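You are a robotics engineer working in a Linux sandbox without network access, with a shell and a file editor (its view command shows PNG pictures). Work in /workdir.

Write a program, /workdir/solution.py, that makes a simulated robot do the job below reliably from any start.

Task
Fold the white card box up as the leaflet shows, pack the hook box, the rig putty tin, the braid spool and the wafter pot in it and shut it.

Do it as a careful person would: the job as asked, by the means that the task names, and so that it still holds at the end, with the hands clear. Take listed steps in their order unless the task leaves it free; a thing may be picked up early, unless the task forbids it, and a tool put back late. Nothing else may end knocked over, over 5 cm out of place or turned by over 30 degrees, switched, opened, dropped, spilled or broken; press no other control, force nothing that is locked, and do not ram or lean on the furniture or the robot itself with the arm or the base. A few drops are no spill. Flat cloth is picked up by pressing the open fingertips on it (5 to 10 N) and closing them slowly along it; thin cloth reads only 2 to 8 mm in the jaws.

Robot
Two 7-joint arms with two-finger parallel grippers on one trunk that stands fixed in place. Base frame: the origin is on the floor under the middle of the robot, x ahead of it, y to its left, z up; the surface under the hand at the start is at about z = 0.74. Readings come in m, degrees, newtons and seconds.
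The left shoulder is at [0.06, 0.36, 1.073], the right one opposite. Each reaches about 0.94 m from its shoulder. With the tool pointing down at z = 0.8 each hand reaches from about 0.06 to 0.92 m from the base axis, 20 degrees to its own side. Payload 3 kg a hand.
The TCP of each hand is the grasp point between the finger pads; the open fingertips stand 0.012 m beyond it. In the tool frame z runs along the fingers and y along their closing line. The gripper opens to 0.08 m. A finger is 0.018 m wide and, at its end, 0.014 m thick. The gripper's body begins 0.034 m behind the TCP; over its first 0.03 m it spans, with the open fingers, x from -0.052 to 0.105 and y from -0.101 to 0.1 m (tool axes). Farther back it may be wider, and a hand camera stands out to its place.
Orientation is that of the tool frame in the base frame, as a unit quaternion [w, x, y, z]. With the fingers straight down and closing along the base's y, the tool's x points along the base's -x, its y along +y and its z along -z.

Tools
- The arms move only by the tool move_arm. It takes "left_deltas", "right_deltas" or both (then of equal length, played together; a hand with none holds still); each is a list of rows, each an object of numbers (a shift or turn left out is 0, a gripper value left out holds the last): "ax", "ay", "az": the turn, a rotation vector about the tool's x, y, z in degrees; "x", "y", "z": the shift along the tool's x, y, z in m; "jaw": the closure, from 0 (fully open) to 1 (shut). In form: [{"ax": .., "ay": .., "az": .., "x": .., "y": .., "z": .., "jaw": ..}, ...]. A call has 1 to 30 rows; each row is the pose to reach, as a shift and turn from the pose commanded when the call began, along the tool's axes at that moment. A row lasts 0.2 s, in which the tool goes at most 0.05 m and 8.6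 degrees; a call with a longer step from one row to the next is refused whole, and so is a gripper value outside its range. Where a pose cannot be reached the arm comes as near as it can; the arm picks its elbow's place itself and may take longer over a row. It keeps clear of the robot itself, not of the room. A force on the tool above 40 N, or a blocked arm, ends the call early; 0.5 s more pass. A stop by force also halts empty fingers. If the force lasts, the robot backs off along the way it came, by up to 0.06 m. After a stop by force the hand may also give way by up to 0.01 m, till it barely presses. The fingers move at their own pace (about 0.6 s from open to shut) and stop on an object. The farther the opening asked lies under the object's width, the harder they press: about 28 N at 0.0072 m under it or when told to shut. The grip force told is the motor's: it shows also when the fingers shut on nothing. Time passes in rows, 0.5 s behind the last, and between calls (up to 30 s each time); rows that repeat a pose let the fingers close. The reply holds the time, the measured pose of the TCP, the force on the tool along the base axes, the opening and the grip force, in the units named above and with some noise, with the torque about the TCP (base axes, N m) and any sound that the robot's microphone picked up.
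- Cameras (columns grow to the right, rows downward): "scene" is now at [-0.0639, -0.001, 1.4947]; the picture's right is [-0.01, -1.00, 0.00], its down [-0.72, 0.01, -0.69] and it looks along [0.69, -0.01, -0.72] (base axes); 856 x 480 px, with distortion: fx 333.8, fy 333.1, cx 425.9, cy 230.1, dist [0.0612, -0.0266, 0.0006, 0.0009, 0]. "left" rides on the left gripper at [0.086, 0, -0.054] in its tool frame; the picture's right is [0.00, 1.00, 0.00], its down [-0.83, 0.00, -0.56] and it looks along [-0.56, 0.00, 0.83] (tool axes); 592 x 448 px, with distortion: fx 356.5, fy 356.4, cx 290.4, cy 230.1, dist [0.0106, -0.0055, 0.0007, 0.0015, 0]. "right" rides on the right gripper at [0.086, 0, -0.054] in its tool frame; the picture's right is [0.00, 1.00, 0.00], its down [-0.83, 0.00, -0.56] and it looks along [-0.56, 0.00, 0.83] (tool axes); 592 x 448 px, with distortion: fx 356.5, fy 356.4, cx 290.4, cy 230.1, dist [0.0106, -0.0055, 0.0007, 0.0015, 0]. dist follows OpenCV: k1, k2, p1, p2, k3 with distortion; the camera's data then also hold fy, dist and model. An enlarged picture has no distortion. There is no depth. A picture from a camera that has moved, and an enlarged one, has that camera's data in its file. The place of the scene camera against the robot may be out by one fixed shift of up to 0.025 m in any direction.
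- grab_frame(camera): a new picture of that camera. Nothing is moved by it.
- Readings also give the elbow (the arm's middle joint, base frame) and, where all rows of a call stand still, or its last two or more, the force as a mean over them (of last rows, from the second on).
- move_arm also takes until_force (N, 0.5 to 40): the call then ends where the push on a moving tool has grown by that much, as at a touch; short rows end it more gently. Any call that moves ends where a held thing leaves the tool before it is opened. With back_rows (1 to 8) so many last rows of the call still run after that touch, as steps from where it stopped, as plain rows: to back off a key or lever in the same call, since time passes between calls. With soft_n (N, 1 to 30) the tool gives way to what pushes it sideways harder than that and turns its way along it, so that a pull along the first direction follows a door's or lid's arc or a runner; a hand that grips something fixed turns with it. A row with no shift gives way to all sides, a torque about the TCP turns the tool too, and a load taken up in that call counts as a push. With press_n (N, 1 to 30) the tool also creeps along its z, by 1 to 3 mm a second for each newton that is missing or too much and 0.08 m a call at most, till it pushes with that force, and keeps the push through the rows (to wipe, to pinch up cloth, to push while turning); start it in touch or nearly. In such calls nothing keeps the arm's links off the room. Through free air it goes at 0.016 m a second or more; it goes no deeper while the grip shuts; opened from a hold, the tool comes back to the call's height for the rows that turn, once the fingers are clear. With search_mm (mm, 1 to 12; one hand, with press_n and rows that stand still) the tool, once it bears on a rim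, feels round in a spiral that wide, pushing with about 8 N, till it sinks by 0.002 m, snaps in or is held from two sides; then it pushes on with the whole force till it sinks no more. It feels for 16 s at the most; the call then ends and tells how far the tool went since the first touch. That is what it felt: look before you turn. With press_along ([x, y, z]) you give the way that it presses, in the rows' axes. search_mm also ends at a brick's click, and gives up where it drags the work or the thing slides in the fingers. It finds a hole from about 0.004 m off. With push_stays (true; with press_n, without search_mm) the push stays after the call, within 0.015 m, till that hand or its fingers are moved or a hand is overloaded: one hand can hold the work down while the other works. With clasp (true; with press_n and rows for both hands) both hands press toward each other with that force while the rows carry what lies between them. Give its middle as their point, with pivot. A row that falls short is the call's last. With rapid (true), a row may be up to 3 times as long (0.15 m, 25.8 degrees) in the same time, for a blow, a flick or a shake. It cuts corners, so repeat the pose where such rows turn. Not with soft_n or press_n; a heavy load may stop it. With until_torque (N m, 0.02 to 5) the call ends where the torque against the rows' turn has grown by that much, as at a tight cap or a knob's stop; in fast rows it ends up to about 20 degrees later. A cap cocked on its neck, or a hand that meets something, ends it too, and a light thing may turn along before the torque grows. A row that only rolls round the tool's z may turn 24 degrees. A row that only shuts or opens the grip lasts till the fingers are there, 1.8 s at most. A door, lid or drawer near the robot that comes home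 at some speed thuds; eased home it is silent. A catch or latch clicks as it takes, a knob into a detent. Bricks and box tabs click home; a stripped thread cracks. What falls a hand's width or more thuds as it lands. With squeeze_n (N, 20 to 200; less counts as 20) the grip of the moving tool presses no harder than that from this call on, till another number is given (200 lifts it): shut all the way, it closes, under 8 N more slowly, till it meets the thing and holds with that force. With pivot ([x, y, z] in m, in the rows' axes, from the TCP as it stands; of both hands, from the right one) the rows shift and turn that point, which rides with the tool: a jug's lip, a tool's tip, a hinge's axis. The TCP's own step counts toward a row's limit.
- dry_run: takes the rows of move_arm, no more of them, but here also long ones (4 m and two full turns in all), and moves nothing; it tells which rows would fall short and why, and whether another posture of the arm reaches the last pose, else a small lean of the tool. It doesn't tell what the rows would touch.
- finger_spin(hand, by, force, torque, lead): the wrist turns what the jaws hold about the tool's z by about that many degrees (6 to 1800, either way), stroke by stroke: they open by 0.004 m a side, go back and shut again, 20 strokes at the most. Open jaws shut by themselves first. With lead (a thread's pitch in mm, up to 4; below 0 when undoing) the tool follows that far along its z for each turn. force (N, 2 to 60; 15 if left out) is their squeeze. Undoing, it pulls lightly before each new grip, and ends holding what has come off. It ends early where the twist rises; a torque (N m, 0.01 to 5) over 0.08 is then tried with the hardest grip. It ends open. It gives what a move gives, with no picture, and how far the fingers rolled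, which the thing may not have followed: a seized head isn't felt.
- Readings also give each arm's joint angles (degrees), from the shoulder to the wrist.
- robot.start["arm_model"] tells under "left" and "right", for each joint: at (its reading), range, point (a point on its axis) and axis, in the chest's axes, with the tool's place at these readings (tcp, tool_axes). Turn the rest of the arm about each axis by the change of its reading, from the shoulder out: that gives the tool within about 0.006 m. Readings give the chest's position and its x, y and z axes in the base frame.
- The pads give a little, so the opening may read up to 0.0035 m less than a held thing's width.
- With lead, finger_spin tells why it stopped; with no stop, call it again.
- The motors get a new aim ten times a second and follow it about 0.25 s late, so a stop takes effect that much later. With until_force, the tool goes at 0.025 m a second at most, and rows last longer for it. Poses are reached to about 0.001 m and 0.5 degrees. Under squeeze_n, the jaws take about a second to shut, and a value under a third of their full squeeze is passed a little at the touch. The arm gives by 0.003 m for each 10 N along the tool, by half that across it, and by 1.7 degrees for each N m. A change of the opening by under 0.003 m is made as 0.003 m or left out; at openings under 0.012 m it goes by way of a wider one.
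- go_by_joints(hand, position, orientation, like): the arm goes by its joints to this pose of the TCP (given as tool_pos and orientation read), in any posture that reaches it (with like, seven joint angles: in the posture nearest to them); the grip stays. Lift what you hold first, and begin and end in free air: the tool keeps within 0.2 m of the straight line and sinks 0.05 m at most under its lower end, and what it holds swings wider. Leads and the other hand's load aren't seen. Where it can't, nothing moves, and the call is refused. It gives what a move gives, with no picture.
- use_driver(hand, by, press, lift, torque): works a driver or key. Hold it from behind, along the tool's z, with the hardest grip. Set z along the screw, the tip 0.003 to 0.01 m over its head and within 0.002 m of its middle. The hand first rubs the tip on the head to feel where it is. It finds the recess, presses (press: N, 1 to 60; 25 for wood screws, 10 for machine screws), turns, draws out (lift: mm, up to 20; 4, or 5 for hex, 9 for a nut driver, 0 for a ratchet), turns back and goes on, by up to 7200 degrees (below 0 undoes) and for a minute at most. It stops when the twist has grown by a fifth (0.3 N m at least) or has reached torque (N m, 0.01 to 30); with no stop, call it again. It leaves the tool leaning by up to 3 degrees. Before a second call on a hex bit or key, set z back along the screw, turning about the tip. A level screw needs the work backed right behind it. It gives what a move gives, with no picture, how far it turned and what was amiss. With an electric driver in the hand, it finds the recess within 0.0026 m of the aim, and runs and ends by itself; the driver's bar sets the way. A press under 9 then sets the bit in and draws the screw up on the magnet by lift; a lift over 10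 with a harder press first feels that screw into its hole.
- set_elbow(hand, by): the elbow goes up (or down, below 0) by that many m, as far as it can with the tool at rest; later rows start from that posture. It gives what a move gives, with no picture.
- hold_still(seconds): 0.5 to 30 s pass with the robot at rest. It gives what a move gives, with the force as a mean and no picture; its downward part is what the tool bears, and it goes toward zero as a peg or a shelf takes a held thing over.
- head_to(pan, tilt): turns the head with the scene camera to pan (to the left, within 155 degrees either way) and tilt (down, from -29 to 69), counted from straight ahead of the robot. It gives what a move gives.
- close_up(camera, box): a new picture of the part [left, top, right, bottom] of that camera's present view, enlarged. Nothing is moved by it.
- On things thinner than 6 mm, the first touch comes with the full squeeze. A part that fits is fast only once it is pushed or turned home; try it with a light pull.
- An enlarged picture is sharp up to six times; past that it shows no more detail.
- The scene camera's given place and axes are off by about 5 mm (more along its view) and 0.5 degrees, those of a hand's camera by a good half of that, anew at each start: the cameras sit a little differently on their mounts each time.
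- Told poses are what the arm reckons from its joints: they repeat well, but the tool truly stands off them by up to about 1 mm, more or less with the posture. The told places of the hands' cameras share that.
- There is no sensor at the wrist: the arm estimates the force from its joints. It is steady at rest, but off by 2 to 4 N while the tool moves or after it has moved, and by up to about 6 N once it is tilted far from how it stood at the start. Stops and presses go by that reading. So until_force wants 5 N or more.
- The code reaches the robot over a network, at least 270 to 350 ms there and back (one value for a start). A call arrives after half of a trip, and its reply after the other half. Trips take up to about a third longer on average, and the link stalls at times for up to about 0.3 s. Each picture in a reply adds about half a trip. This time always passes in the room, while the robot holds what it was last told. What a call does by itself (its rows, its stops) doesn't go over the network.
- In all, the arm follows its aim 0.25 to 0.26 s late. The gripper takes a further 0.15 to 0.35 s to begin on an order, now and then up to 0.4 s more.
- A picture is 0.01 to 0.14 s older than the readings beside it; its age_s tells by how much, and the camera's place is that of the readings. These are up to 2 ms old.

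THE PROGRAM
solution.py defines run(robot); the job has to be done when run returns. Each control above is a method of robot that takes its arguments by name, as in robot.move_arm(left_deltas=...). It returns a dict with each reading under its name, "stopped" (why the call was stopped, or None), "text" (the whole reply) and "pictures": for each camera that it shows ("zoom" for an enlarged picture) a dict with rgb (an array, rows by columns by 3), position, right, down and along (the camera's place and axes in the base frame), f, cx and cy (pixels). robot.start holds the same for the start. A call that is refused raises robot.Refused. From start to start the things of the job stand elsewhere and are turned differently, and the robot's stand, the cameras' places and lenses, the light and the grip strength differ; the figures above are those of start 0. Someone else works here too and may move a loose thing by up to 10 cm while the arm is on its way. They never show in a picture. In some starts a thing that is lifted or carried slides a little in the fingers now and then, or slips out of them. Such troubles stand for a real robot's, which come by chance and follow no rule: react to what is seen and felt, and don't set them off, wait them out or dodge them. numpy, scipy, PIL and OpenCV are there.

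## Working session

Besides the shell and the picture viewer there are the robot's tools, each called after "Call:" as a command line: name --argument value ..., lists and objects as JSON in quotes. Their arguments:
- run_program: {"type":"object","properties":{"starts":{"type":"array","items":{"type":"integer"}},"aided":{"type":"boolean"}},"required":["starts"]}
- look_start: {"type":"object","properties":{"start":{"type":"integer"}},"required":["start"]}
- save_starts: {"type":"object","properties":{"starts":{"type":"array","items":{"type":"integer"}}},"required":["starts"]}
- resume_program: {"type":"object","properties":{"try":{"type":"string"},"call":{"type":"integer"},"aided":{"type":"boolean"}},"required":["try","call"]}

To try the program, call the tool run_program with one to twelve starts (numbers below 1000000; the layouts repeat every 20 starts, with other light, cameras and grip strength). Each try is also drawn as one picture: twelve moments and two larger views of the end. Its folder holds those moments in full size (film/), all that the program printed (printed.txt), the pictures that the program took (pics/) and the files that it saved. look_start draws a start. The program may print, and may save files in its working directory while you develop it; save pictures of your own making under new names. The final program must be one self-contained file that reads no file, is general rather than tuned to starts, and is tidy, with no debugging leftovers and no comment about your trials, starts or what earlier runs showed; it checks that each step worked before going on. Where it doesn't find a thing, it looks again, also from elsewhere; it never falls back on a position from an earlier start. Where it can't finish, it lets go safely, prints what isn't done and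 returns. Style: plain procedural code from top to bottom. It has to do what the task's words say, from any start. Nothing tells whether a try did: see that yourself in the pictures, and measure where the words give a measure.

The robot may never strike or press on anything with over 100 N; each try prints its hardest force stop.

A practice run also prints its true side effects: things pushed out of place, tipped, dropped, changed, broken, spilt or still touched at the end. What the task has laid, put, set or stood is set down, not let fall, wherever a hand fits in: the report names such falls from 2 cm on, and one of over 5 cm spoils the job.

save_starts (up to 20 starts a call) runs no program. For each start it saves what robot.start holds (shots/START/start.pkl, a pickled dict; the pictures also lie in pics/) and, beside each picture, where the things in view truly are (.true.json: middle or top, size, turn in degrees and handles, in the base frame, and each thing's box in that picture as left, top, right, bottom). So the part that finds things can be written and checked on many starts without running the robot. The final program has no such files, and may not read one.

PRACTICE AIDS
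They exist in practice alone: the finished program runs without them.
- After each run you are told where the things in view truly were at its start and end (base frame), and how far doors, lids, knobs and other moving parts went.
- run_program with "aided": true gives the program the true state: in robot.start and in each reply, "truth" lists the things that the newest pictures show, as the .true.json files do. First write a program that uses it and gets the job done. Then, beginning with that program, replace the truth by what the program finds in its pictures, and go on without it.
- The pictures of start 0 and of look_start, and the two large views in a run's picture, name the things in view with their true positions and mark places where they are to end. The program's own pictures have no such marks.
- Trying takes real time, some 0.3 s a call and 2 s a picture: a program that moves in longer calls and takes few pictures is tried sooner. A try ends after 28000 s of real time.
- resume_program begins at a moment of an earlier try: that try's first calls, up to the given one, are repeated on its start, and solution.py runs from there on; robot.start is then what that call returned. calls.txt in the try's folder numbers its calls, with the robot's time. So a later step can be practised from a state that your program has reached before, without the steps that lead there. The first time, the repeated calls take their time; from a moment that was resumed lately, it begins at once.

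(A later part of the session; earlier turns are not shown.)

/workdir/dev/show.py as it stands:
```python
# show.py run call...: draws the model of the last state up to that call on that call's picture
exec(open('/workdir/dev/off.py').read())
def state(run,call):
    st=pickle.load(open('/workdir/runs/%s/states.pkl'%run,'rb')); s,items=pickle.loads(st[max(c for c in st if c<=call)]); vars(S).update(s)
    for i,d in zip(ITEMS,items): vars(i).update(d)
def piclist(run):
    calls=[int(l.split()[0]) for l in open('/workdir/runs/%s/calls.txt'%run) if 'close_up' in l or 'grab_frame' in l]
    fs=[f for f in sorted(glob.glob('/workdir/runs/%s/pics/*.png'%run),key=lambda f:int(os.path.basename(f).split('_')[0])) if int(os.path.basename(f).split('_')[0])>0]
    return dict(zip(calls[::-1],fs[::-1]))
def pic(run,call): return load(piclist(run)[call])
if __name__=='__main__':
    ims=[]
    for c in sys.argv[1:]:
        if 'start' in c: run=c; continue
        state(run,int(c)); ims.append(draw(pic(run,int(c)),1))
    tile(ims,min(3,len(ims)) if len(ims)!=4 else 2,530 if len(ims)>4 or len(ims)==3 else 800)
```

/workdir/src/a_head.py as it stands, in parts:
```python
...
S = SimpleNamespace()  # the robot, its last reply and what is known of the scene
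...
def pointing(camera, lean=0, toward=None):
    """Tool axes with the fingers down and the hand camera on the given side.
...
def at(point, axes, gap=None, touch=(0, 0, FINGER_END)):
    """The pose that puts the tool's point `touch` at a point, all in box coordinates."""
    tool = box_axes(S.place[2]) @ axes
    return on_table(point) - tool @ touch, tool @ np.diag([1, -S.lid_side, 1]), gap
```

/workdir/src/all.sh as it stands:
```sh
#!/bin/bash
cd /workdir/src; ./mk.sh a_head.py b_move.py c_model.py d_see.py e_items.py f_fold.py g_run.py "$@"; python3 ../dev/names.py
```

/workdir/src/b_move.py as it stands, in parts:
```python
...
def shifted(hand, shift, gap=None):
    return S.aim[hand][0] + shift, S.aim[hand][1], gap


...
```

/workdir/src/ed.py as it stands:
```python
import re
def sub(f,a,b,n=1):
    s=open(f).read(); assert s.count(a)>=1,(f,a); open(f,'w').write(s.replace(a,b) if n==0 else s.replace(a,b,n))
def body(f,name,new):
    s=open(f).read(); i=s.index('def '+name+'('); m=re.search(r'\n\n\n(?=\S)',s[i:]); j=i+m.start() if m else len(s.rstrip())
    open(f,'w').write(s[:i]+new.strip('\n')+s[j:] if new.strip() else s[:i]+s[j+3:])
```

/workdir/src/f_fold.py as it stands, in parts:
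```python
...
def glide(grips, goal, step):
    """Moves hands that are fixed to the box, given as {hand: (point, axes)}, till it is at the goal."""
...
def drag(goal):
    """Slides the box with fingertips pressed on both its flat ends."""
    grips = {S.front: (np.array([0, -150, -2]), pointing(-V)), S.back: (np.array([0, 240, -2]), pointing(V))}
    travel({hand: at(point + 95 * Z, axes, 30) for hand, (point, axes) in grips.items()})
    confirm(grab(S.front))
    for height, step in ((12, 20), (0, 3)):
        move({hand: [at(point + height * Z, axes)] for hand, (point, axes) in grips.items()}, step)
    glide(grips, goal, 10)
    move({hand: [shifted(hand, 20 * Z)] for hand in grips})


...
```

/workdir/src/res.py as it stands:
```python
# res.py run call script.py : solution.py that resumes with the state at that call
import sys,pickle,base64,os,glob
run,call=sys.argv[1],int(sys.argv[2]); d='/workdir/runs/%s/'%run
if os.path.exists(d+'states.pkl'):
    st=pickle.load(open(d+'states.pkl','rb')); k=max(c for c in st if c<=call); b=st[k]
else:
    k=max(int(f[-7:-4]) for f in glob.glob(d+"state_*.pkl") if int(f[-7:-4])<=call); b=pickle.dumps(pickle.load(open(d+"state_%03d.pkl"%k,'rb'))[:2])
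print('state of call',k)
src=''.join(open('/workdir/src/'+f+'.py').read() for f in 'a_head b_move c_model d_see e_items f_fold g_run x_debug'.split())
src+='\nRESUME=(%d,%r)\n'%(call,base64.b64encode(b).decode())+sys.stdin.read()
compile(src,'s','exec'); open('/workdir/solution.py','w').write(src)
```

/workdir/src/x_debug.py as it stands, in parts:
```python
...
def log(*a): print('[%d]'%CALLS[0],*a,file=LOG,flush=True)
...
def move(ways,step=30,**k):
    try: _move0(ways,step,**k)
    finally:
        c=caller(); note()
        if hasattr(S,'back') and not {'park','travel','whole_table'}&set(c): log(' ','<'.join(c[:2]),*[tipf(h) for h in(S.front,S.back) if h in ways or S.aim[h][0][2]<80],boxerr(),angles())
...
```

Call:
resume_program --try "084_start116" --call 35 --aided true

```text
start 116: the program crashed; ended at 128 s after 30 calls; force stops 2, the hardest at 40 N; side effects: dp box lid is still touched; picture: runs/085_start116/film.png
truly, at the start (base frame, m): white card box middle [0.523, -0.208, 0.741], turned -5.0 degrees; hook box middle [0.757, -0.577, 0.749], turned -162.0 degrees; white card box inside top [0.523, -0.206, 0.743], turned -5.0 degrees; rig putty tin middle [0.667, -0.593, 0.749], turned 2.0 degrees; braid spool middle [0.593, 0.272, 0.749], turned -84.0 degrees; wafter pot middle [0.745, 0.114, 0.753], turned -108.0 degrees; white card box lid middle [0.544, 0.022, 0.741], turned to 0.0 degrees (shut 90.0, open 0.0); white card box right lid wing middle [0.657, 0.015, 0.741], turned to 0.0 degrees (shut 90.0, open 0.0); white card box back wall middle [0.534, -0.09, 0.741], turned to -0.0 degrees (shut 90.0, open 0.0); white card box lid flap middle [0.554, 0.13, 0.741], turned to 0.0 degrees (shut 90.0, open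 0.0); white card box left lid wing middle [0.432, 0.036, 0.741], turned to 0.0 degrees (shut 90.0, open 0.0); white card box right back ear middle [0.656, -0.102, 0.741], turned to 0.0 degrees (shut 90.0, open 0.0); white card box left back ear middle [0.411, -0.08, 0.741], turned to 0.0 degrees (shut 90.0, open 0.0); white card box inner wall middle [0.507, -0.385, 0.741], turned to -0.0 degrees (shut 90.0, open 0.0); white card box wall top middle [0.509, -0.356, 0.741], turned to -0.0 degrees (shut 90.0, open 0.0); white card box front wall middle [0.512, -0.326, 0.741], turned to -0.0 degrees (shut 90.0, open 0.0)
truly, at the end (base frame, m): white card box middle [0.534, -0.199, 0.742], turned -5.0 degrees; white card box inside top [0.534, -0.197, 0.743], turned -5.0 degrees; braid spool middle [0.702, 0.339, 0.749], turned -85.0 degrees; wafter pot middle [0.745, 0.114, 0.753], turned -108.0 degrees; white card box wall top middle [0.52, -0.346, 0.741], turned to -0.0 degrees (shut 90.0, open 0.0); white card box lid middle [0.556, 0.032, 0.741], turned to -0.0 degrees (shut 90.0, open 0.0); white card box inner wall middle [0.518, -0.375, 0.742], turned to 0.0 degrees (shut 90.0, open 0.0); white card box front wall middle [0.523, -0.316, 0.742], turned to -0.0 degrees (shut 90.0, open 0.0); white card box lid flap middle [0.566, 0.14, 0.742], turned to 0.0 degrees (shut 90.0, open 0.0); white card box left lid wing middle [0.444, 0.046, 0.742], turned to 0.1 degrees (shut 90.0, open 0.0); white card box right lid wing middle [0.668, 0.025, 0.742], turned to 0.1 degrees (shut 90.0, open 0.0); white card box back wall middle [0.545, -0.081, 0.742], turned to 0.0 degrees (shut 90.0, open 0.0); white card box right front ear middle [0.646, -0.327, 0.742], turned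 to 0.0 degrees (shut 90.0, open 0.0); white card box left front ear middle [0.401, -0.304, 0.742], turned to 0.0 degrees (shut 90.0, open 0.0); white card box left back ear middle [0.423, -0.07, 0.742], turned to 0.0 degrees (shut 90.0, open 0.0); white card box right back ear middle [0.668, -0.093, 0.742], turned to 0.0 degrees (shut 90.0, open 0.0)
truly, parts that move: white card box lid turns from 90 (shut) to 0 (open) degrees: 0 at the start, 0 to 0 on the way, -0 at the end; white card box right lid wing turns from 90 (shut) to 0 (open) degrees: 0 at the start, 0 to 0.1 on the way, 0.1 at the end; white card box back wall turns from 90 (shut) to 0 (open) degrees: -0 at the start, -0 to -0 on the way, 0 at the end; white card box lid flap turns from 90 (shut) to 0 (open) degrees: 0 at the start, 0 to 0 on the way, 0 at the end; white card box left lid wing turns from 90 (shut) to 0 (open) degrees: 0 at the start, 0 to 0.1 on the way, 0.1 at the end; white card box right back ear turns from 90 (shut) to 0 (open) degrees: 0 at the start, 0 to 0 on the way, 0 at the end; white card box left back ear turns from 90 (shut) to 0 (open) degrees: 0 at the start, 0 to 0 on the way, 0 at the end; white card box inner wall turns from 90 (shut) to 0 (open) degrees: -0 at the start, -0 to 0.1 on the way, 0 at the end
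Traceback (most recent call last):
  File "solution.py", line 1385, in run
    S.robot=Spy(robot); S.reply=robot.start; S.scene=grab('scene'); main()
                                                                    ~~~~^^
  File "solution.py", line 1400, in main
    move({hand: [at(point + height * Z, axes)] for hand, (point, axes) in grips.items()}, st)
    ~~~~^^^^^^^^^^^^^^^^^^^^^^^^^^^^^^^^^^^^^^^^^^^^^^^^^^^^^^^^^^^^^^^^^^^^^^^^^^^^^^^^^^^^^
  File "solution.py", line 1356, in move
    try: _move0(ways,step,**k)
         ~~~~~~^^^^^^^^^^^^^^^
  File "solution.py", line 155, in move
    raise Trouble(S.reply['stopped'])
<run_path>.Trouble: stopped in row 4 (right hand): the force on the tool passed its limit at 40 N (the readings are from after the stop); the commanded pose is now the measured one
```

```bash
cd /workdir; grep -v "MOVED" runs/085_start116/log.txt | grep -v "main F .* [0-9][0-9]\.\] F" | cut -c1-170
```

```text
[36] --- z -2 step 4
[38]   main F [   0. -150.    4.] F[ 2. -1. 14.] o30 L [  0. 240.   3.] F[ 4.  4. 13.] o30  
[39]   glide<main F [  -1. -153.    3.] F[ 0. -9. 15.] o30 L [ -1. 238.   3.] F[ 2. -3. 13.] o30 box[-5 -10 0] 
[40]   glide<main F [  -0. -147.    3.] F[ 0.  6. 11.] o30 L [ -1. 242.   3.] F[ 2.  6. 13.] o30 box[-5 0 0] 
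[43] --- z 0 step 10
[45]   main F [   0. -149.    4.] F[ 2. -2.  8.] o30 L [ -0. 240.   3.] F[3. 1. 7.] o30  
[46] TEXT stopped in row 3 (right hand): the force on the tool passed its limit at 40 N (the readings are from after the
[46]   glide<main F [  -8. -234.    4.] F[0. 1. 0.] o30 L [ -8. 156.   3.] F[ 1. -0.  5.] o30 box[-8 -83 0] 
[46] STOP
[49] --- z 0 step 4
[51]   main F [   0. -150.    3.] F[ 2. -3. 12.] o30 L [ -0. 239.   3.] F[4. 3. 7.] o30  
[52]   glide<main F [  -1. -153.    3.] F[-2. -7. 11.] o30 L [ -1. 237.   3.] F[ 2. -1.  9.] o30 box[-4 -10 0] 
[53]   glide<main F [   0. -148.    3.] F[ 1.  4. 10.] o30 L [ -0. 240.   3.] F[ 3.  5. 10.] o30 box[-3 1 0] 
[56] --- z -2 step 10
[58]   main F [   0. -150.    3.] F[ 2. -2. 16.] o30 L [  0. 240.   3.] F[ 5.  6. 12.] o30  
[59]   glide<main F [  -2. -154.    3.] F[ 0. -9. 16.] o30 L [ -1. 236.   3.] F[ 1. -3. 14.] o30 box[-5 -12 0] 
[60]   glide<main F [  -0. -147.    3.] F[-0.  5. 14.] o30 L [ -1. 241.   3.] F[ 2.  7. 14.] o30 box[-3 2 0] 
[63] --- z -2 step 2
[65] TEXT stopped in row 4 (right hand): the force on the tool passed its limit at 40 N (the readings are from after the
[65]   main F [  -0. -151.    3.] F[-1. -0. -1.] o30 L [ -0. 239.   3.] F[ 0. -0.  1.] o30  
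[65] END cpu 0
```

```bash
cd /workdir/src; python3 res.py 084_start116 35 <<'E'
def main():
    for v in (-118,-150,-60,-118,-150,-60):
      stops=0
      for k in range(3):
        grips = {S.front: (np.array([0, v, -2]), pointing(-V)), S.back: (np.array([0, 240, -2]), pointing(V))}
        try:
            move({hand: [at(point + 25 * Z, axes)] for hand, (point, axes) in grips.items()})
            for height, st in ((12, 20), (0, 3)):
                move({hand: [at(point + height * Z, axes)] for hand, (point, axes) in grips.items()}, st)
            for dy in (100,-100): glide(grips, S.place+(0,dy,0), 10)
        except Trouble as t: stops+=1; log('STOP',str(t)[:30])
        move({hand: [shifted(hand, 30 * Z)] for hand in grips})
        r=S.robot.grab_frame(camera='scene'); b=NOW['white card box']; S.place=np.r_[np.array(b['centre'][:2])*1000,b['yaw']+90]
      log('=== v',v,'stops',stops,S.place,np.array(S.reply['right_joint angles']))
E
```

```text
state of call 34
```

Call:
resume_program --try "084_start116" --call 35 --aided true

```text
start 116: the program ran to its end; ended at 231 s after 113 calls; force stops 14, the hardest at 40 N; side effects: none; picture: runs/086_start116/film.png
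truly, at the start (base frame, m): white card box middle [0.523, -0.208, 0.741], turned -5.0 degrees; hook box middle [0.757, -0.577, 0.749], turned -162.0 degrees; white card box inside top [0.523, -0.206, 0.743], turned -5.0 degrees; rig putty tin middle [0.667, -0.593, 0.749], turned 2.0 degrees; braid spool middle [0.593, 0.272, 0.749], turned -84.0 degrees; wafter pot middle [0.745, 0.114, 0.753], turned -108.0 degrees; white card box lid middle [0.544, 0.022, 0.741], turned to 0.0 degrees (shut 90.0, open 0.0); white card box right lid wing middle [0.657, 0.015, 0.741], turned to 0.0 degrees (shut 90.0, open 0.0); white card box back wall middle [0.534, -0.09, 0.741], turned to -0.0 degrees (shut 90.0, open 0.0); white card box lid flap middle [0.554, 0.13, 0.741], turned to 0.0 degrees (shut 90.0, open 0.0); white card box left lid wing middle [0.432, 0.036, 0.741], turned to 0.0 degrees (shut 90.0, open 0.0); white card box right back ear middle [0.656, -0.102, 0.741], turned to 0.0 degrees (shut 90.0, open 0.0); white card box left back ear middle [0.411, -0.08, 0.741], turned to 0.0 degrees (shut 90.0, open 0.0); white card box inner wall middle [0.507, -0.385, 0.741], turned to -0.0 degrees (shut 90.0, open 0.0); white card box wall top middle [0.509, -0.356, 0.741], turned to -0.0 degrees (shut 90.0, open 0.0); white card box front wall middle [0.512, -0.326, 0.741], turned to -0.0 degrees (shut 90.0, open 0.0)
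truly, at the end (base frame, m): white card box middle [0.568, 0.294, 0.742], turned -5.0 degrees; hook box middle [0.757, -0.577, 0.749], turned -162.0 degrees; white card box inside top [0.568, 0.295, 0.743], turned -5.0 degrees; braid spool middle [0.749, 0.424, 0.749], turned -105.0 degrees; wafter pot middle [0.745, 0.114, 0.753], turned -108.0 degrees; white card box lid middle [0.589, 0.524, 0.741], turned to -0.0 degrees (shut 90.0, open 0.0); white card box front wall middle [0.558, 0.176, 0.742], turned to 0.0 degrees (shut 90.0, open 0.0); white card box wall top middle [0.555, 0.146, 0.742], turned to -0.1 degrees (shut 90.0, open 0.0); white card box lid flap middle [0.598, 0.632, 0.742], turned to 0.2 degrees (shut 90.0, open 0.0); white card box left lid wing middle [0.477, 0.537, 0.742], turned to 0.1 degrees (shut 90.0, open 0.0); white card box right lid wing middle [0.701, 0.518, 0.742], turned to 0.1 degrees (shut 90.0, open 0.0); white card box inner wall middle [0.553, 0.117, 0.742], turned to 0.1 degrees (shut 90.0, open 0.0); white card box back wall middle [0.579, 0.412, 0.742], turned to -0.0 degrees (shut 90.0, open 0.0); white card box left side middle [0.446, 0.305, 0.742], turned to 0.1 degrees (shut 90.0, open 0.0); white card box left front ear middle [0.435, 0.187, 0.742], turned to 0.0 degrees (shut 90.0, open 0.0); white card box right side middle [0.691, 0.283, 0.742], turned to 0.1 degrees (shut 90.0, open 0.0)
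truly, parts that move: white card box lid turns from 90 (shut) to 0 (open) degrees: 0 at the start, 0 to 0 on the way, -0 at the end; white card box right lid wing turns from 90 (shut) to 0 (open) degrees: 0 at the start, 0 to 0.1 on the way, 0.1 at the end; white card box back wall turns from 90 (shut) to 0 (open) degrees: -0 at the start, -0 to -0 on the way, -0 at the end; white card box lid flap turns from 90 (shut) to 0 (open) degrees: 0 at the start, 0 to 0.2 on the way, 0.2 at the end; white card box left lid wing turns from 90 (shut) to 0 (open) degrees: 0 at the start, 0 to 0.1 on the way, 0.1 at the end; white card box right back ear turns from 90 (shut) to 0 (open) degrees: 0 at the start, 0 to 0 on the way, 0 at the end; white card box left back ear turns from 90 (shut) to 0 (open) degrees: 0 at the start, 0 to 0.1 on the way, 0.1 at the end; white card box inner wall turns from 90 (shut) to 0 (open) degrees: -0 at the start, -0 to 0.1 on the way, 0.1 at the end
```

```bash
cd /workdir; grep "STOP\|===" runs/086_start116/log.txt | cut -c1-170
```

```text
[57] === v -118 stops 0 [ 533. -204.   85.] [-62.4  45.   58.1 137.  -70.8  39.3 -33.3]
[61] STOP stopped in row 5 (right hand):
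[67] STOP stopped in row 7 (right hand):
[73] STOP stopped in row 5 (right hand):
[75] === v -150 stops 3 [ 538. -120.   85.] [-54.9  44.6  58.  135.3 -68.5  39.8 -28.5]
[79] STOP stopped in row 3 (right hand):
[85] STOP stopped in row 11 (right hand)
[91] STOP stopped in row 9 (right hand):
[93] === v -60 stops 3 [545.  18.  85.] [-22.   54.8  56.4 115.5 -64.6  49.  -12.1]
[97] STOP stopped in row 6 (right hand):
[103] STOP stopped in row 7 (right hand):
[109] STOP stopped in row 7 (right hand):
[111] === v -118 stops 3 [552. 127.  85.] [-14.6  57.5  55.6 108.9 -63.2  51.4 -10.6]
[115] STOP stopped in row 3 (right hand):
[121] STOP stopped in row 7 (right hand):
[130] === v -150 stops 2 [560. 174.  85.] [-11.9  58.4  54.3 106.6 -62.6  51.3 -10.5]
[134] STOP stopped in row 3 (right hand):
[140] STOP stopped in row 11 (right hand)
[146] STOP stopped in row 8 (right hand):
[148] === v -60 stops 3 [568. 294.  85.] [ 26.2  77.5  49.5  52.7 -53.2  68.1 -18.2]
```

```bash
cd /workdir/src; python3 res.py 084_start116 35 <<'E'
def glide2(grips, goal, step, **o):
    ways = {hand: [] for hand in grips}
    distance = np.linalg.norm((goal - S.place) * [1, 1, 4])
    for S.place in [*np.linspace(S.place, goal, int(distance / step) + 3)[1:], goal, goal]:
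        for hand, (point, axes) in grips.items():
            ways[hand].append(at(point, axes))
    move(ways,**o)
def main():
    for name,z,step,o,lean in (('slow4',-2,4,{},0),('slow4 z1',1,4,{},0),('lean',-2,10,{},10),('press',2,5,dict(press_n=10),0)):
      stops=0
      for k in range(6):
        grips = {S.front: (np.array([0, -150, z]), pointing(-V,lean)), S.back: (np.array([0, 240, z]), pointing(V,lean))}
        if lean: grips={h:(p+Z*1.5,a) for h,(p,a) in grips.items()}
        dy=100 if S.place[1]<-140 else -100
        try:
            move({hand: [at(point + 25 * Z, axes)] for hand, (point, axes) in grips.items()})
            for height, st in ((12, 20), (0, 2)):
                move({hand: [at(point + height * Z, axes)] for hand, (point, axes) in grips.items()}, st)
            glide2(grips, np.array([520,S.place[1]+dy,85]), step,**o)
        except Trouble as t: stops+=1; log('STOP',dy,str(t)[:70])
        except S.robot.Refused as t: log('STOP refused',t); break
        move({hand: [shifted(hand, 30 * Z)] for hand in grips})
        r=S.robot.grab_frame(camera='scene'); b=NOW['white card box']; S.place=np.r_[np.array(b['centre'][:2])*1000,b['yaw']+90]
      log('===',name,'stops',stops,S.place)
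E
```

```text
state of call 34
```

Call:
resume_program --try "084_start116" --call 35 --aided true

```text
start 116: the program ran to its end; ended at 353 s after 145 calls; force stops 0; side effects: none; picture: runs/087_start116/film.png
truly, at the start (base frame, m): white card box middle [0.523, -0.208, 0.741], turned -5.0 degrees; hook box middle [0.757, -0.577, 0.749], turned -162.0 degrees; white card box inside top [0.523, -0.206, 0.743], turned -5.0 degrees; rig putty tin middle [0.667, -0.593, 0.749], turned 2.0 degrees; braid spool middle [0.593, 0.272, 0.749], turned -84.0 degrees; wafter pot middle [0.745, 0.114, 0.753], turned -108.0 degrees; white card box lid middle [0.544, 0.022, 0.741], turned to 0.0 degrees (shut 90.0, open 0.0); white card box right lid wing middle [0.657, 0.015, 0.741], turned to 0.0 degrees (shut 90.0, open 0.0); white card box back wall middle [0.534, -0.09, 0.741], turned to -0.0 degrees (shut 90.0, open 0.0); white card box lid flap middle [0.554, 0.13, 0.741], turned to 0.0 degrees (shut 90.0, open 0.0); white card box left lid wing middle [0.432, 0.036, 0.741], turned to 0.0 degrees (shut 90.0, open 0.0); white card box right back ear middle [0.656, -0.102, 0.741], turned to 0.0 degrees (shut 90.0, open 0.0); white card box left back ear middle [0.411, -0.08, 0.741], turned to 0.0 degrees (shut 90.0, open 0.0); white card box inner wall middle [0.507, -0.385, 0.741], turned to -0.0 degrees (shut 90.0, open 0.0); white card box wall top middle [0.509, -0.356, 0.741], turned to -0.0 degrees (shut 90.0, open 0.0); white card box front wall middle [0.512, -0.326, 0.741], turned to -0.0 degrees (shut 90.0, open 0.0)
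truly, at the end (base frame, m): white card box middle [0.525, -0.063, 0.742], turned -5.0 degrees; white card box inside top [0.525, -0.062, 0.743], turned -5.0 degrees; rig putty tin middle [0.667, -0.593, 0.749], turned 2.0 degrees; wafter pot middle [0.745, 0.114, 0.753], turned -108.0 degrees; white card box wall top middle [0.512, -0.211, 0.742], turned to 0.1 degrees (shut 90.0, open 0.0); white card box lid middle [0.545, 0.167, 0.741], turned to 0.0 degrees (shut 90.0, open 0.0); white card box front wall middle [0.515, -0.181, 0.742], turned to -0.0 degrees (shut 90.0, open 0.0); white card box inner wall middle [0.51, -0.24, 0.742], turned to 0.0 degrees (shut 90.0, open 0.0); white card box lid flap middle [0.554, 0.275, 0.742], turned to 0.0 degrees (shut 90.0, open 0.0); white card box left lid wing middle [0.433, 0.18, 0.742], turned to 0.1 degrees (shut 90.0, open 0.0); white card box left front ear middle [0.392, -0.17, 0.742], turned to 0.0 degrees (shut 90.0, open 0.0); white card box right lid wing middle [0.657, 0.161, 0.742], turned to 0.1 degrees (shut 90.0, open 0.0); white card box right front ear middle [0.638, -0.191, 0.742], turned to 0.0 degrees (shut 90.0, open 0.0); white card box back wall middle [0.535, 0.054, 0.742], turned to -0.0 degrees (shut 90.0, open 0.0); white card box left back ear middle [0.412, 0.064, 0.742], turned to 0.0 degrees (shut 90.0, open 0.0); white card box left side middle [0.402, -0.053, 0.742], turned to 0.0 degrees (shut 90.0, open 0.0)
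truly, parts that move: white card box lid turns from 90 (shut) to 0 (open) degrees: 0 at the start, 0 to 0 on the way, 0 at the end; white card box right lid wing turns from 90 (shut) to 0 (open) degrees: 0 at the start, 0 to 0.1 on the way, 0.1 at the end; white card box back wall turns from 90 (shut) to 0 (open) degrees: -0 at the start, -0 to -0 on the way, -0 at the end; white card box lid flap turns from 90 (shut) to 0 (open) degrees: 0 at the start, 0 to 0 on the way, 0 at the end; white card box left lid wing turns from 90 (shut) to 0 (open) degrees: 0 at the start, 0 to 0.1 on the way, 0.1 at the end; white card box right back ear turns from 90 (shut) to 0 (open) degrees: 0 at the start, 0 to 0 on the way, 0 at the end; white card box left back ear turns from 90 (shut) to 0 (open) degrees: 0 at the start, 0 to 0 on the way, 0 at the end; white card box inner wall turns from 90 (shut) to 0 (open) degrees: -0 at the start, -0 to 0.4 on the way, 0 at the end
```

```bash
cd /workdir; grep "STOP\|===\|glide2<" runs/087_start116/log.txt | grep -v MOVED | cut -c1-150
```

```text
[40]   glide2<main F [  -2. -152.    3.] F[ -1. -10.  13.] o30 L [ -1. 238.   3.] F[ 1. -2. 12.] o30 box[-5 -10 0] 
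[46]   glide2<main F [  -0. -147.    3.] F[ 1.  7. 12.] o30 L [ -1. 241.   4.] F[ 1.  7. 13.] o30 box[-1 7 0] 
[52]   glide2<main F [  -2. -153.    3.] F[ 0. -9. 14.] o30 L [  0. 237.   3.] F[ 1. -3. 12.] o30 box[-5 -9 0] 
[58]   glide2<main F [  -0. -147.    3.] F[-2.  6. 12.] o30 L [ -1. 242.   4.] F[ 1.  5. 14.] o30 box[-1 7 0] 
[64]   glide2<main F [  -2. -153.    3.] F[-0. -9. 15.] o30 L [ -1. 237.   3.] F[ 0. -3. 11.] o30 box[-5 -10 0] 
[70]   glide2<main F [  -0. -147.    3.] F[ 2.  4. 14.] o30 L [ -1. 241.   3.] F[ 1.  7. 13.] o30 box[-0 7 0] 
[72] === slow4 stops 0 [ 521. -214.   85.]
[76]   glide2<main F [   0. -150.    3.] F[-0. -4.  6.] o30 L [  0. 240.   3.] F[ 2. -1.  6.] o30 box[-6 -14 0] 
[82]   glide2<main F [   0. -150.    3.] F[-1.  2.  5.] o30 L [ -0. 241.   4.] F[3. 5. 8.] o30 box[0 15 -1] 
[88]   glide2<main F [   0. -150.    3.] F[-1. -3.  6.] o30 L [ -0. 240.   3.] F[ 0. -0.  7.] o30 box[-6 -14 0] 
[94]   glide2<main F [   0. -149.    3.] F[-2.  4.  6.] o30 L [ -0. 240.   3.] F[1. 3. 6.] o30 box[-1 13 0] 
[100]   glide2<main F [   1. -150.    3.] F[-2. -3.  6.] o30 L [ -0. 239.   3.] F[ 0. -2.  6.] o30 box[-6 -16 0] 
[106]   glide2<main F [   0. -150.    3.] F[-0.  2.  6.] o30 L [ -0. 240.   3.] F[1. 4. 6.] o30 box[0 13 0] 
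[108] === slow4 z1 stops 0 [ 521. -216.   85.]
[112]   glide2<main F [  -1. -153.    4.] F[-1. -7. 12.] o30 L [ -0. 238.   5.] F[ 2. -3. 13.] o30 box[-4 -11 0] 
[118]   glide2<main F [   0. -148.    4.] F[ 2.  4. 14.] o30 L [ -1. 241.   5.] F[ 2.  6. 13.] o30 box[-0 8 0] 
[124]   glide2<main F [  -1. -152.    5.] F[-1. -9. 13.] o30 L [ -1. 238.   5.] F[ 0. -2. 12.] o30 box[-5 -11 -1] 
[130]   glide2<main F [  -0. -147.    4.] F[-0.  6. 15.] o30 L [ -1. 242.   5.] F[ 1.  7. 12.] o30 box[-1 8 0] 
[136]   glide2<main F [  -1. -153.    4.] F[ 0. -8. 13.] o30 L [ -1. 238.   5.] F[ 2. -2. 11.] o30 box[-5 -11 0] 
[142]   glide2<main F [  -0. -147.    5.] F[-0.  5. 14.] o30 L [ -1. 242.   5.] F[ 1.  8. 13.] o30 box[-0 8 0] 
[144] === lean stops 0 [ 521. -224.   85.]
[148]   glide2<main F [   1. -151.    3.] F[-0. -6. 10.] o30 L [ -0. 238.   3.] F[ 3. -1. 11.] o30 box[-6 -14 0] 
[154]   glide2<main F [  -0. -149.    3.] F[ 0.  3. 10.] o30 L [ -0. 241.   3.] F[ 2.  8. 11.] o30 box[-1 7 0] 
[160]   glide2<main F [   0. -151.    3.] F[-0. -6. 11.] o30 L [ -1. 238.   3.] F[ 1. -3.  8.] o30 box[-6 -15 0] 
[166]   glide2<main F [  -0. -151.    3.] F[ 0. -6. 10.] o30 L [ -1. 238.   3.] F[ 1. -2.  9.] o30 box[-8 -13 1] 
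[172]   glide2<main F [  -0. -148.    4.] F[-0.  3. 10.] o30 L [ -0. 241.   3.] F[ 2.  6. 10.] o30 box[-1 8 0] 
[178]   glide2<main F [  -1. -151.    3.] F[ 1. -7. 11.] o30 L [ -1. 238.   3.] F[ 2. -3.  9.] o30 box[-6 -12 0] 
[180] === press stops 0 [525. -63.  85.]
```

```bash
cd /workdir/src; python3 - <<'E'
from ed import *
sub('f_fold.py',"""    grips = {S.front: (np.array([0, -150, -2]), pointing(-V)), S.back: (np.array([0, 240, -2]), pointing(V))}
""","""    grips = {S.front: (np.array([0, -150, -0.5]), pointing(-V, 10)),
             S.back: (np.array([0, 240, -0.5]), pointing(V, 10))}
""")
sub('f_fold.py',"for height, step in ((12, 20), (0, 3)):","for height, step in ((12, 20), (0, 2)):")
sub('f_fold.py',"glide(grips, goal, 10)","glide(grips, goal, 5)")
E
cd ..; grep -n -A46 "stays_put left braid" runs/084_start113/log.txt | tail -n +1 | awk -F'[][]' '$2>300' | cut -c1-170 | head -48
```

```text
203:[325] item stays_put left braid spool (array([735.8, 205. ]), 0) err (array([ 0.8, -2. ]), 'dz 0', '')
204-[326]   pick_up<put_in F [-243. -206.   26.] F[-1.  1.  0.] o80  
205:[327] item stays_put left braid spool (array([735.8, 205. ]), 0) err (array([ 0.8, -2. ]), 'dz 0', '')
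206-[328]   pick_up<put_in F [-243. -206.    7.] F[ 0.  1. -1.] o80  
207-[329]   set_gap<pick_up F [-243. -206.    7.] F[ 1.  1. -1.] o52  
208-[330] TEXT stopped in row 10 (left hand): the held thing left the tool; the commanded pose is now the measured one
209-[330] TROUBLE stopped in row 10 (left hand): the held thing left the tool; the commanded pose 
210-[331]   set_gap<back_off F [-37. -39.  72.] F[-1.  2. -1.] o24  
211-[332]   back_off<back_off F [-37. -39. 112.] F[-0.  1.  0.] o24  
212-[336] LOOK t=848 [493.1  -1.1 -89.9] err [ 1.1 -1.1  0.1] sup 0.93 back=30 lid=1 flap=61 be+=86 w+=93 be-=86 w-=96
213:[339] item stays_put left braid spool None err ([0.616, 0.144, 0.749], 'dz 0', '')
214-[346] item hunt scene braid spool None err ([0.616, 0.144, 0.749], 'dz 0', '')
215-[348] item hunt left braid spool None err ([0.616, 0.144, 0.749], 'dz 0', '')
216-[350] item hunt left braid spool None err ([0.616, 0.144, 0.749], 'dz 0', '')
217-[352] item hunt left braid spool None err ([0.616, 0.144, 0.749], 'dz 0', '')
218-[354] item hunt left braid spool None err ([0.616, 0.144, 0.749], 'dz 0', '')
219-[358] item hunt right braid spool None err ([0.616, 0.144, 0.749], 'dz 0', '')
220-[360] item hunt right braid spool None err ([0.616, 0.144, 0.749], 'dz 0', '')
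221-[362] item hunt right braid spool None err ([0.616, 0.144, 0.749], 'dz 0', '')
222-[364] item hunt right braid spool None err ([0.616, 0.144, 0.749], 'dz 0', '')
223-[366] TROUBLE the braid spool is nowhere to be seen
224-[370] LOOK t=912 [493.1  -1.1 -89.9] err [ 1.1 -1.1  0.1] sup 0.93 back=29 lid=1 flap=61 be+=86 w+=93 be-=86 w-=96
225:[373] item stays_put left braid spool None err ([0.616, 0.144, 0.749], 'dz 0', '')
226-[380] item hunt scene braid spool None err ([0.616, 0.144, 0.749], 'dz 0', '')
227-[382] item hunt left braid spool None err ([0.616, 0.144, 0.749], 'dz 0', '')
228-[384] item hunt left braid spool None err ([0.616, 0.144, 0.749], 'dz 0', '')
229-[386] item hunt left braid spool None err ([0.616, 0.144, 0.749], 'dz 0', '')
230-[388] item hunt left braid spool None err ([0.616, 0.144, 0.749], 'dz 0', '')
231-[392] item hunt right braid spool None err ([0.616, 0.144, 0.749], 'dz 0', '')
232-[394] item hunt right braid spool None err ([0.616, 0.144, 0.749], 'dz 0', '')
233-[396] item hunt right braid spool None err ([0.616, 0.144, 0.749], 'dz 0', '')
234-[398] item hunt right braid spool None err ([0.616, 0.144, 0.749], 'dz 0', '')
235-[400] TROUBLE the braid spool is nowhere to be seen
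236-[404] LOOK t=975 [493.1  -1.1 -89.9] err [ 1.1 -1.1  0.1] sup 0.93 back=29 lid=1 flap=61 be+=86 w+=93 be-=86 w-=96
237:[407] item stays_put left braid spool None err ([0.616, 0.144, 0.749], 'dz 0', '')
238-[414] item hunt scene braid spool None err ([0.616, 0.144, 0.749], 'dz 0', '')
239-[416] item hunt left braid spool None err ([0.616, 0.144, 0.749], 'dz 0', '')
240-[418] item hunt left braid spool None err ([0.616, 0.144, 0.749], 'dz 0', '')
241-[420] item hunt left braid spool None err ([0.616, 0.144, 0.749], 'dz 0', '')
242-[422] item hunt left braid spool None err ([0.616, 0.144, 0.749], 'dz 0', '')
243-[426] item hunt right braid spool None err ([0.616, 0.144, 0.749], 'dz 0', '')
244-[428] item hunt right braid spool None err ([0.616, 0.144, 0.749], 'dz 0', '')
245-[430] item hunt right braid spool None err ([0.616, 0.144, 0.749], 'dz 0', '')
246-[432] item hunt right braid spool None err ([0.616, 0.144, 0.749], 'dz 0', '')
247-[434] TROUBLE the braid spool is nowhere to be seen
248-[438] LOOK t=1036 [493.1  -1.1 -89.9] err [ 1.1 -1.1  0.1] sup 0.93 back=29 lid=1 flap=61 be+=86 w+=93 be-=86 w-=96
249:[441] item stays_put left braid spool None err ([0.616, 0.144, 0.749], 'dz 0', '')
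250-[448] item hunt scene braid spool None err ([0.616, 0.144, 0.749], 'dz 0', '')
```

```bash
cd /workdir; python3 dev/show.py 084_start113 336 339 346 348 350 352 354 364 2>&1 | tail -3
```

```text
    def pic(run,call): return load(piclist(run)[call])
                                   ~~~~~~~~~~~~^^^^^^
KeyError: 346
```

View /tmp/m.png

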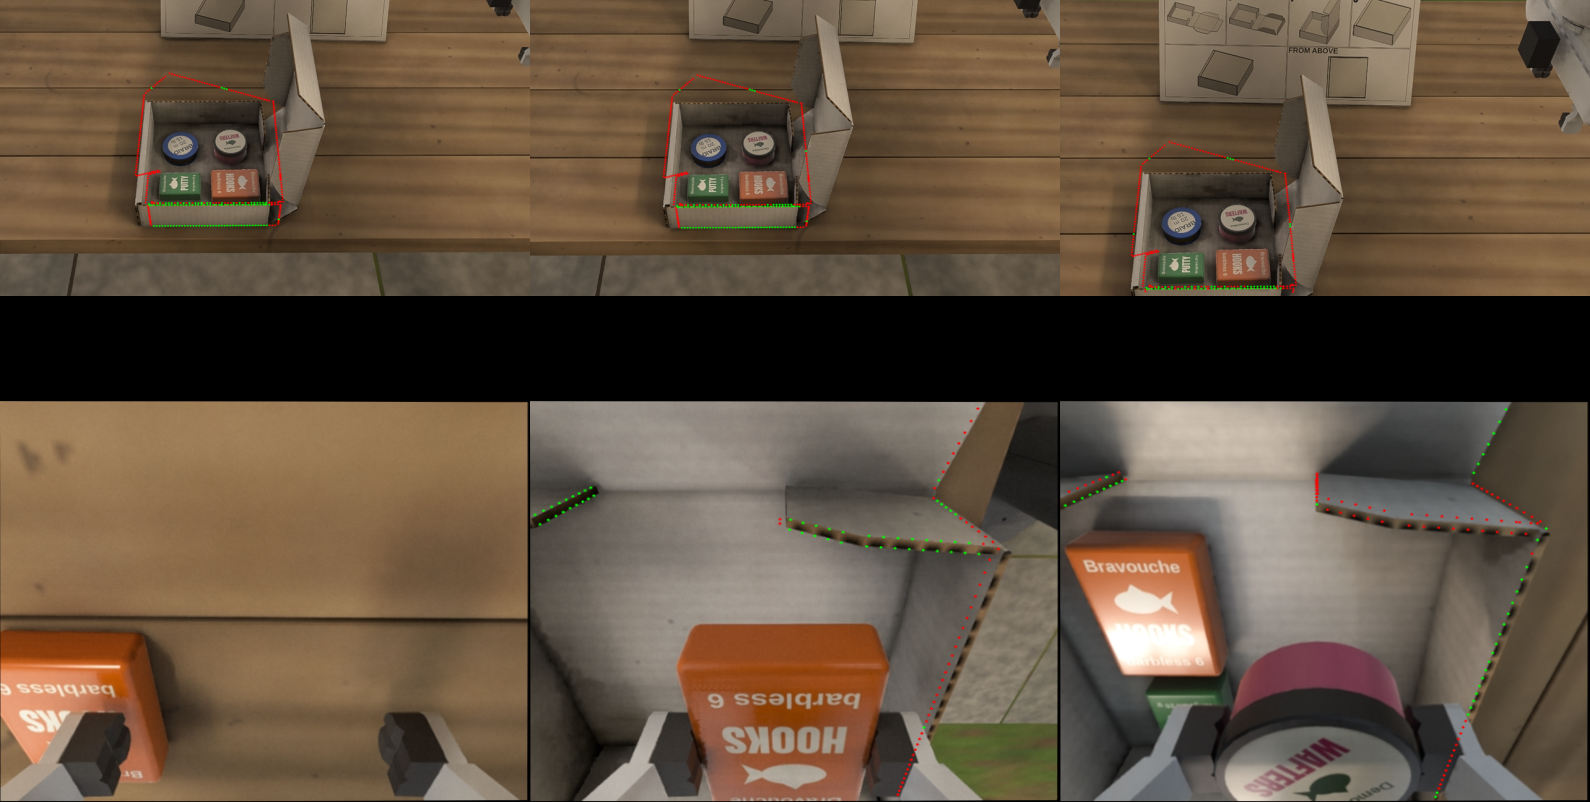

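```bash
cd /workdir; sed -n 333,366p runs/084_start113/calls.txt | grep -v "move_arm\|joints" | tr '\n' ';'; cat dev/show.py | head -30; python3 dev/show.py 084_start113 336 339 348 350 352 354 2>&1 | tail -3
```

```text
336 847.8 s close_up;339 856.0 s grab_frame;343 863.2 s close_up;348 873.5 s grab_frame;350 877.6 s grab_frame;352 880.4 s grab_frame;354 884.5 s grab_frame;358 893.8 s grab_frame;360 897.8 s grab_frame;362 900.7 s grab_frame;364 904.0 s grab_frame;# show.py run call...: draws the model of the last state up to that call on that call's picture
exec(open('/workdir/dev/off.py').read())
def state(run,call):
    st=pickle.load(open('/workdir/runs/%s/states.pkl'%run,'rb')); s,items=pickle.loads(st[max(c for c in st if c<=call)]); vars(S).update(s)
    for i,d in zip(ITEMS,items): vars(i).update(d)
def piclist(run):
    calls=[int(l.split()[0]) for l in open('/workdir/runs/%s/calls.txt'%run) if 'close_up' in l or 'grab_frame' in l]
    fs=[f for f in sorted(glob.glob('/workdir/runs/%s/pics/*.png'%run),key=lambda f:int(os.path.basename(f).split('_')[0])) if int(os.path.basename(f).split('_')[0])>0]
    return dict(zip(calls[::-1],fs[::-1]))
def pic(run,call): return load(piclist(run)[call])
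if __name__=='__main__':
    ims=[]
    for c in sys.argv[1:]:
        if 'start' in c: run=c; continue
        state(run,int(c)); ims.append(draw(pic(run,int(c)),1))
    tile(ims,min(3,len(ims)) if len(ims)!=4 else 2,530 if len(ims)>4 or len(ims)==3 else 800)
```

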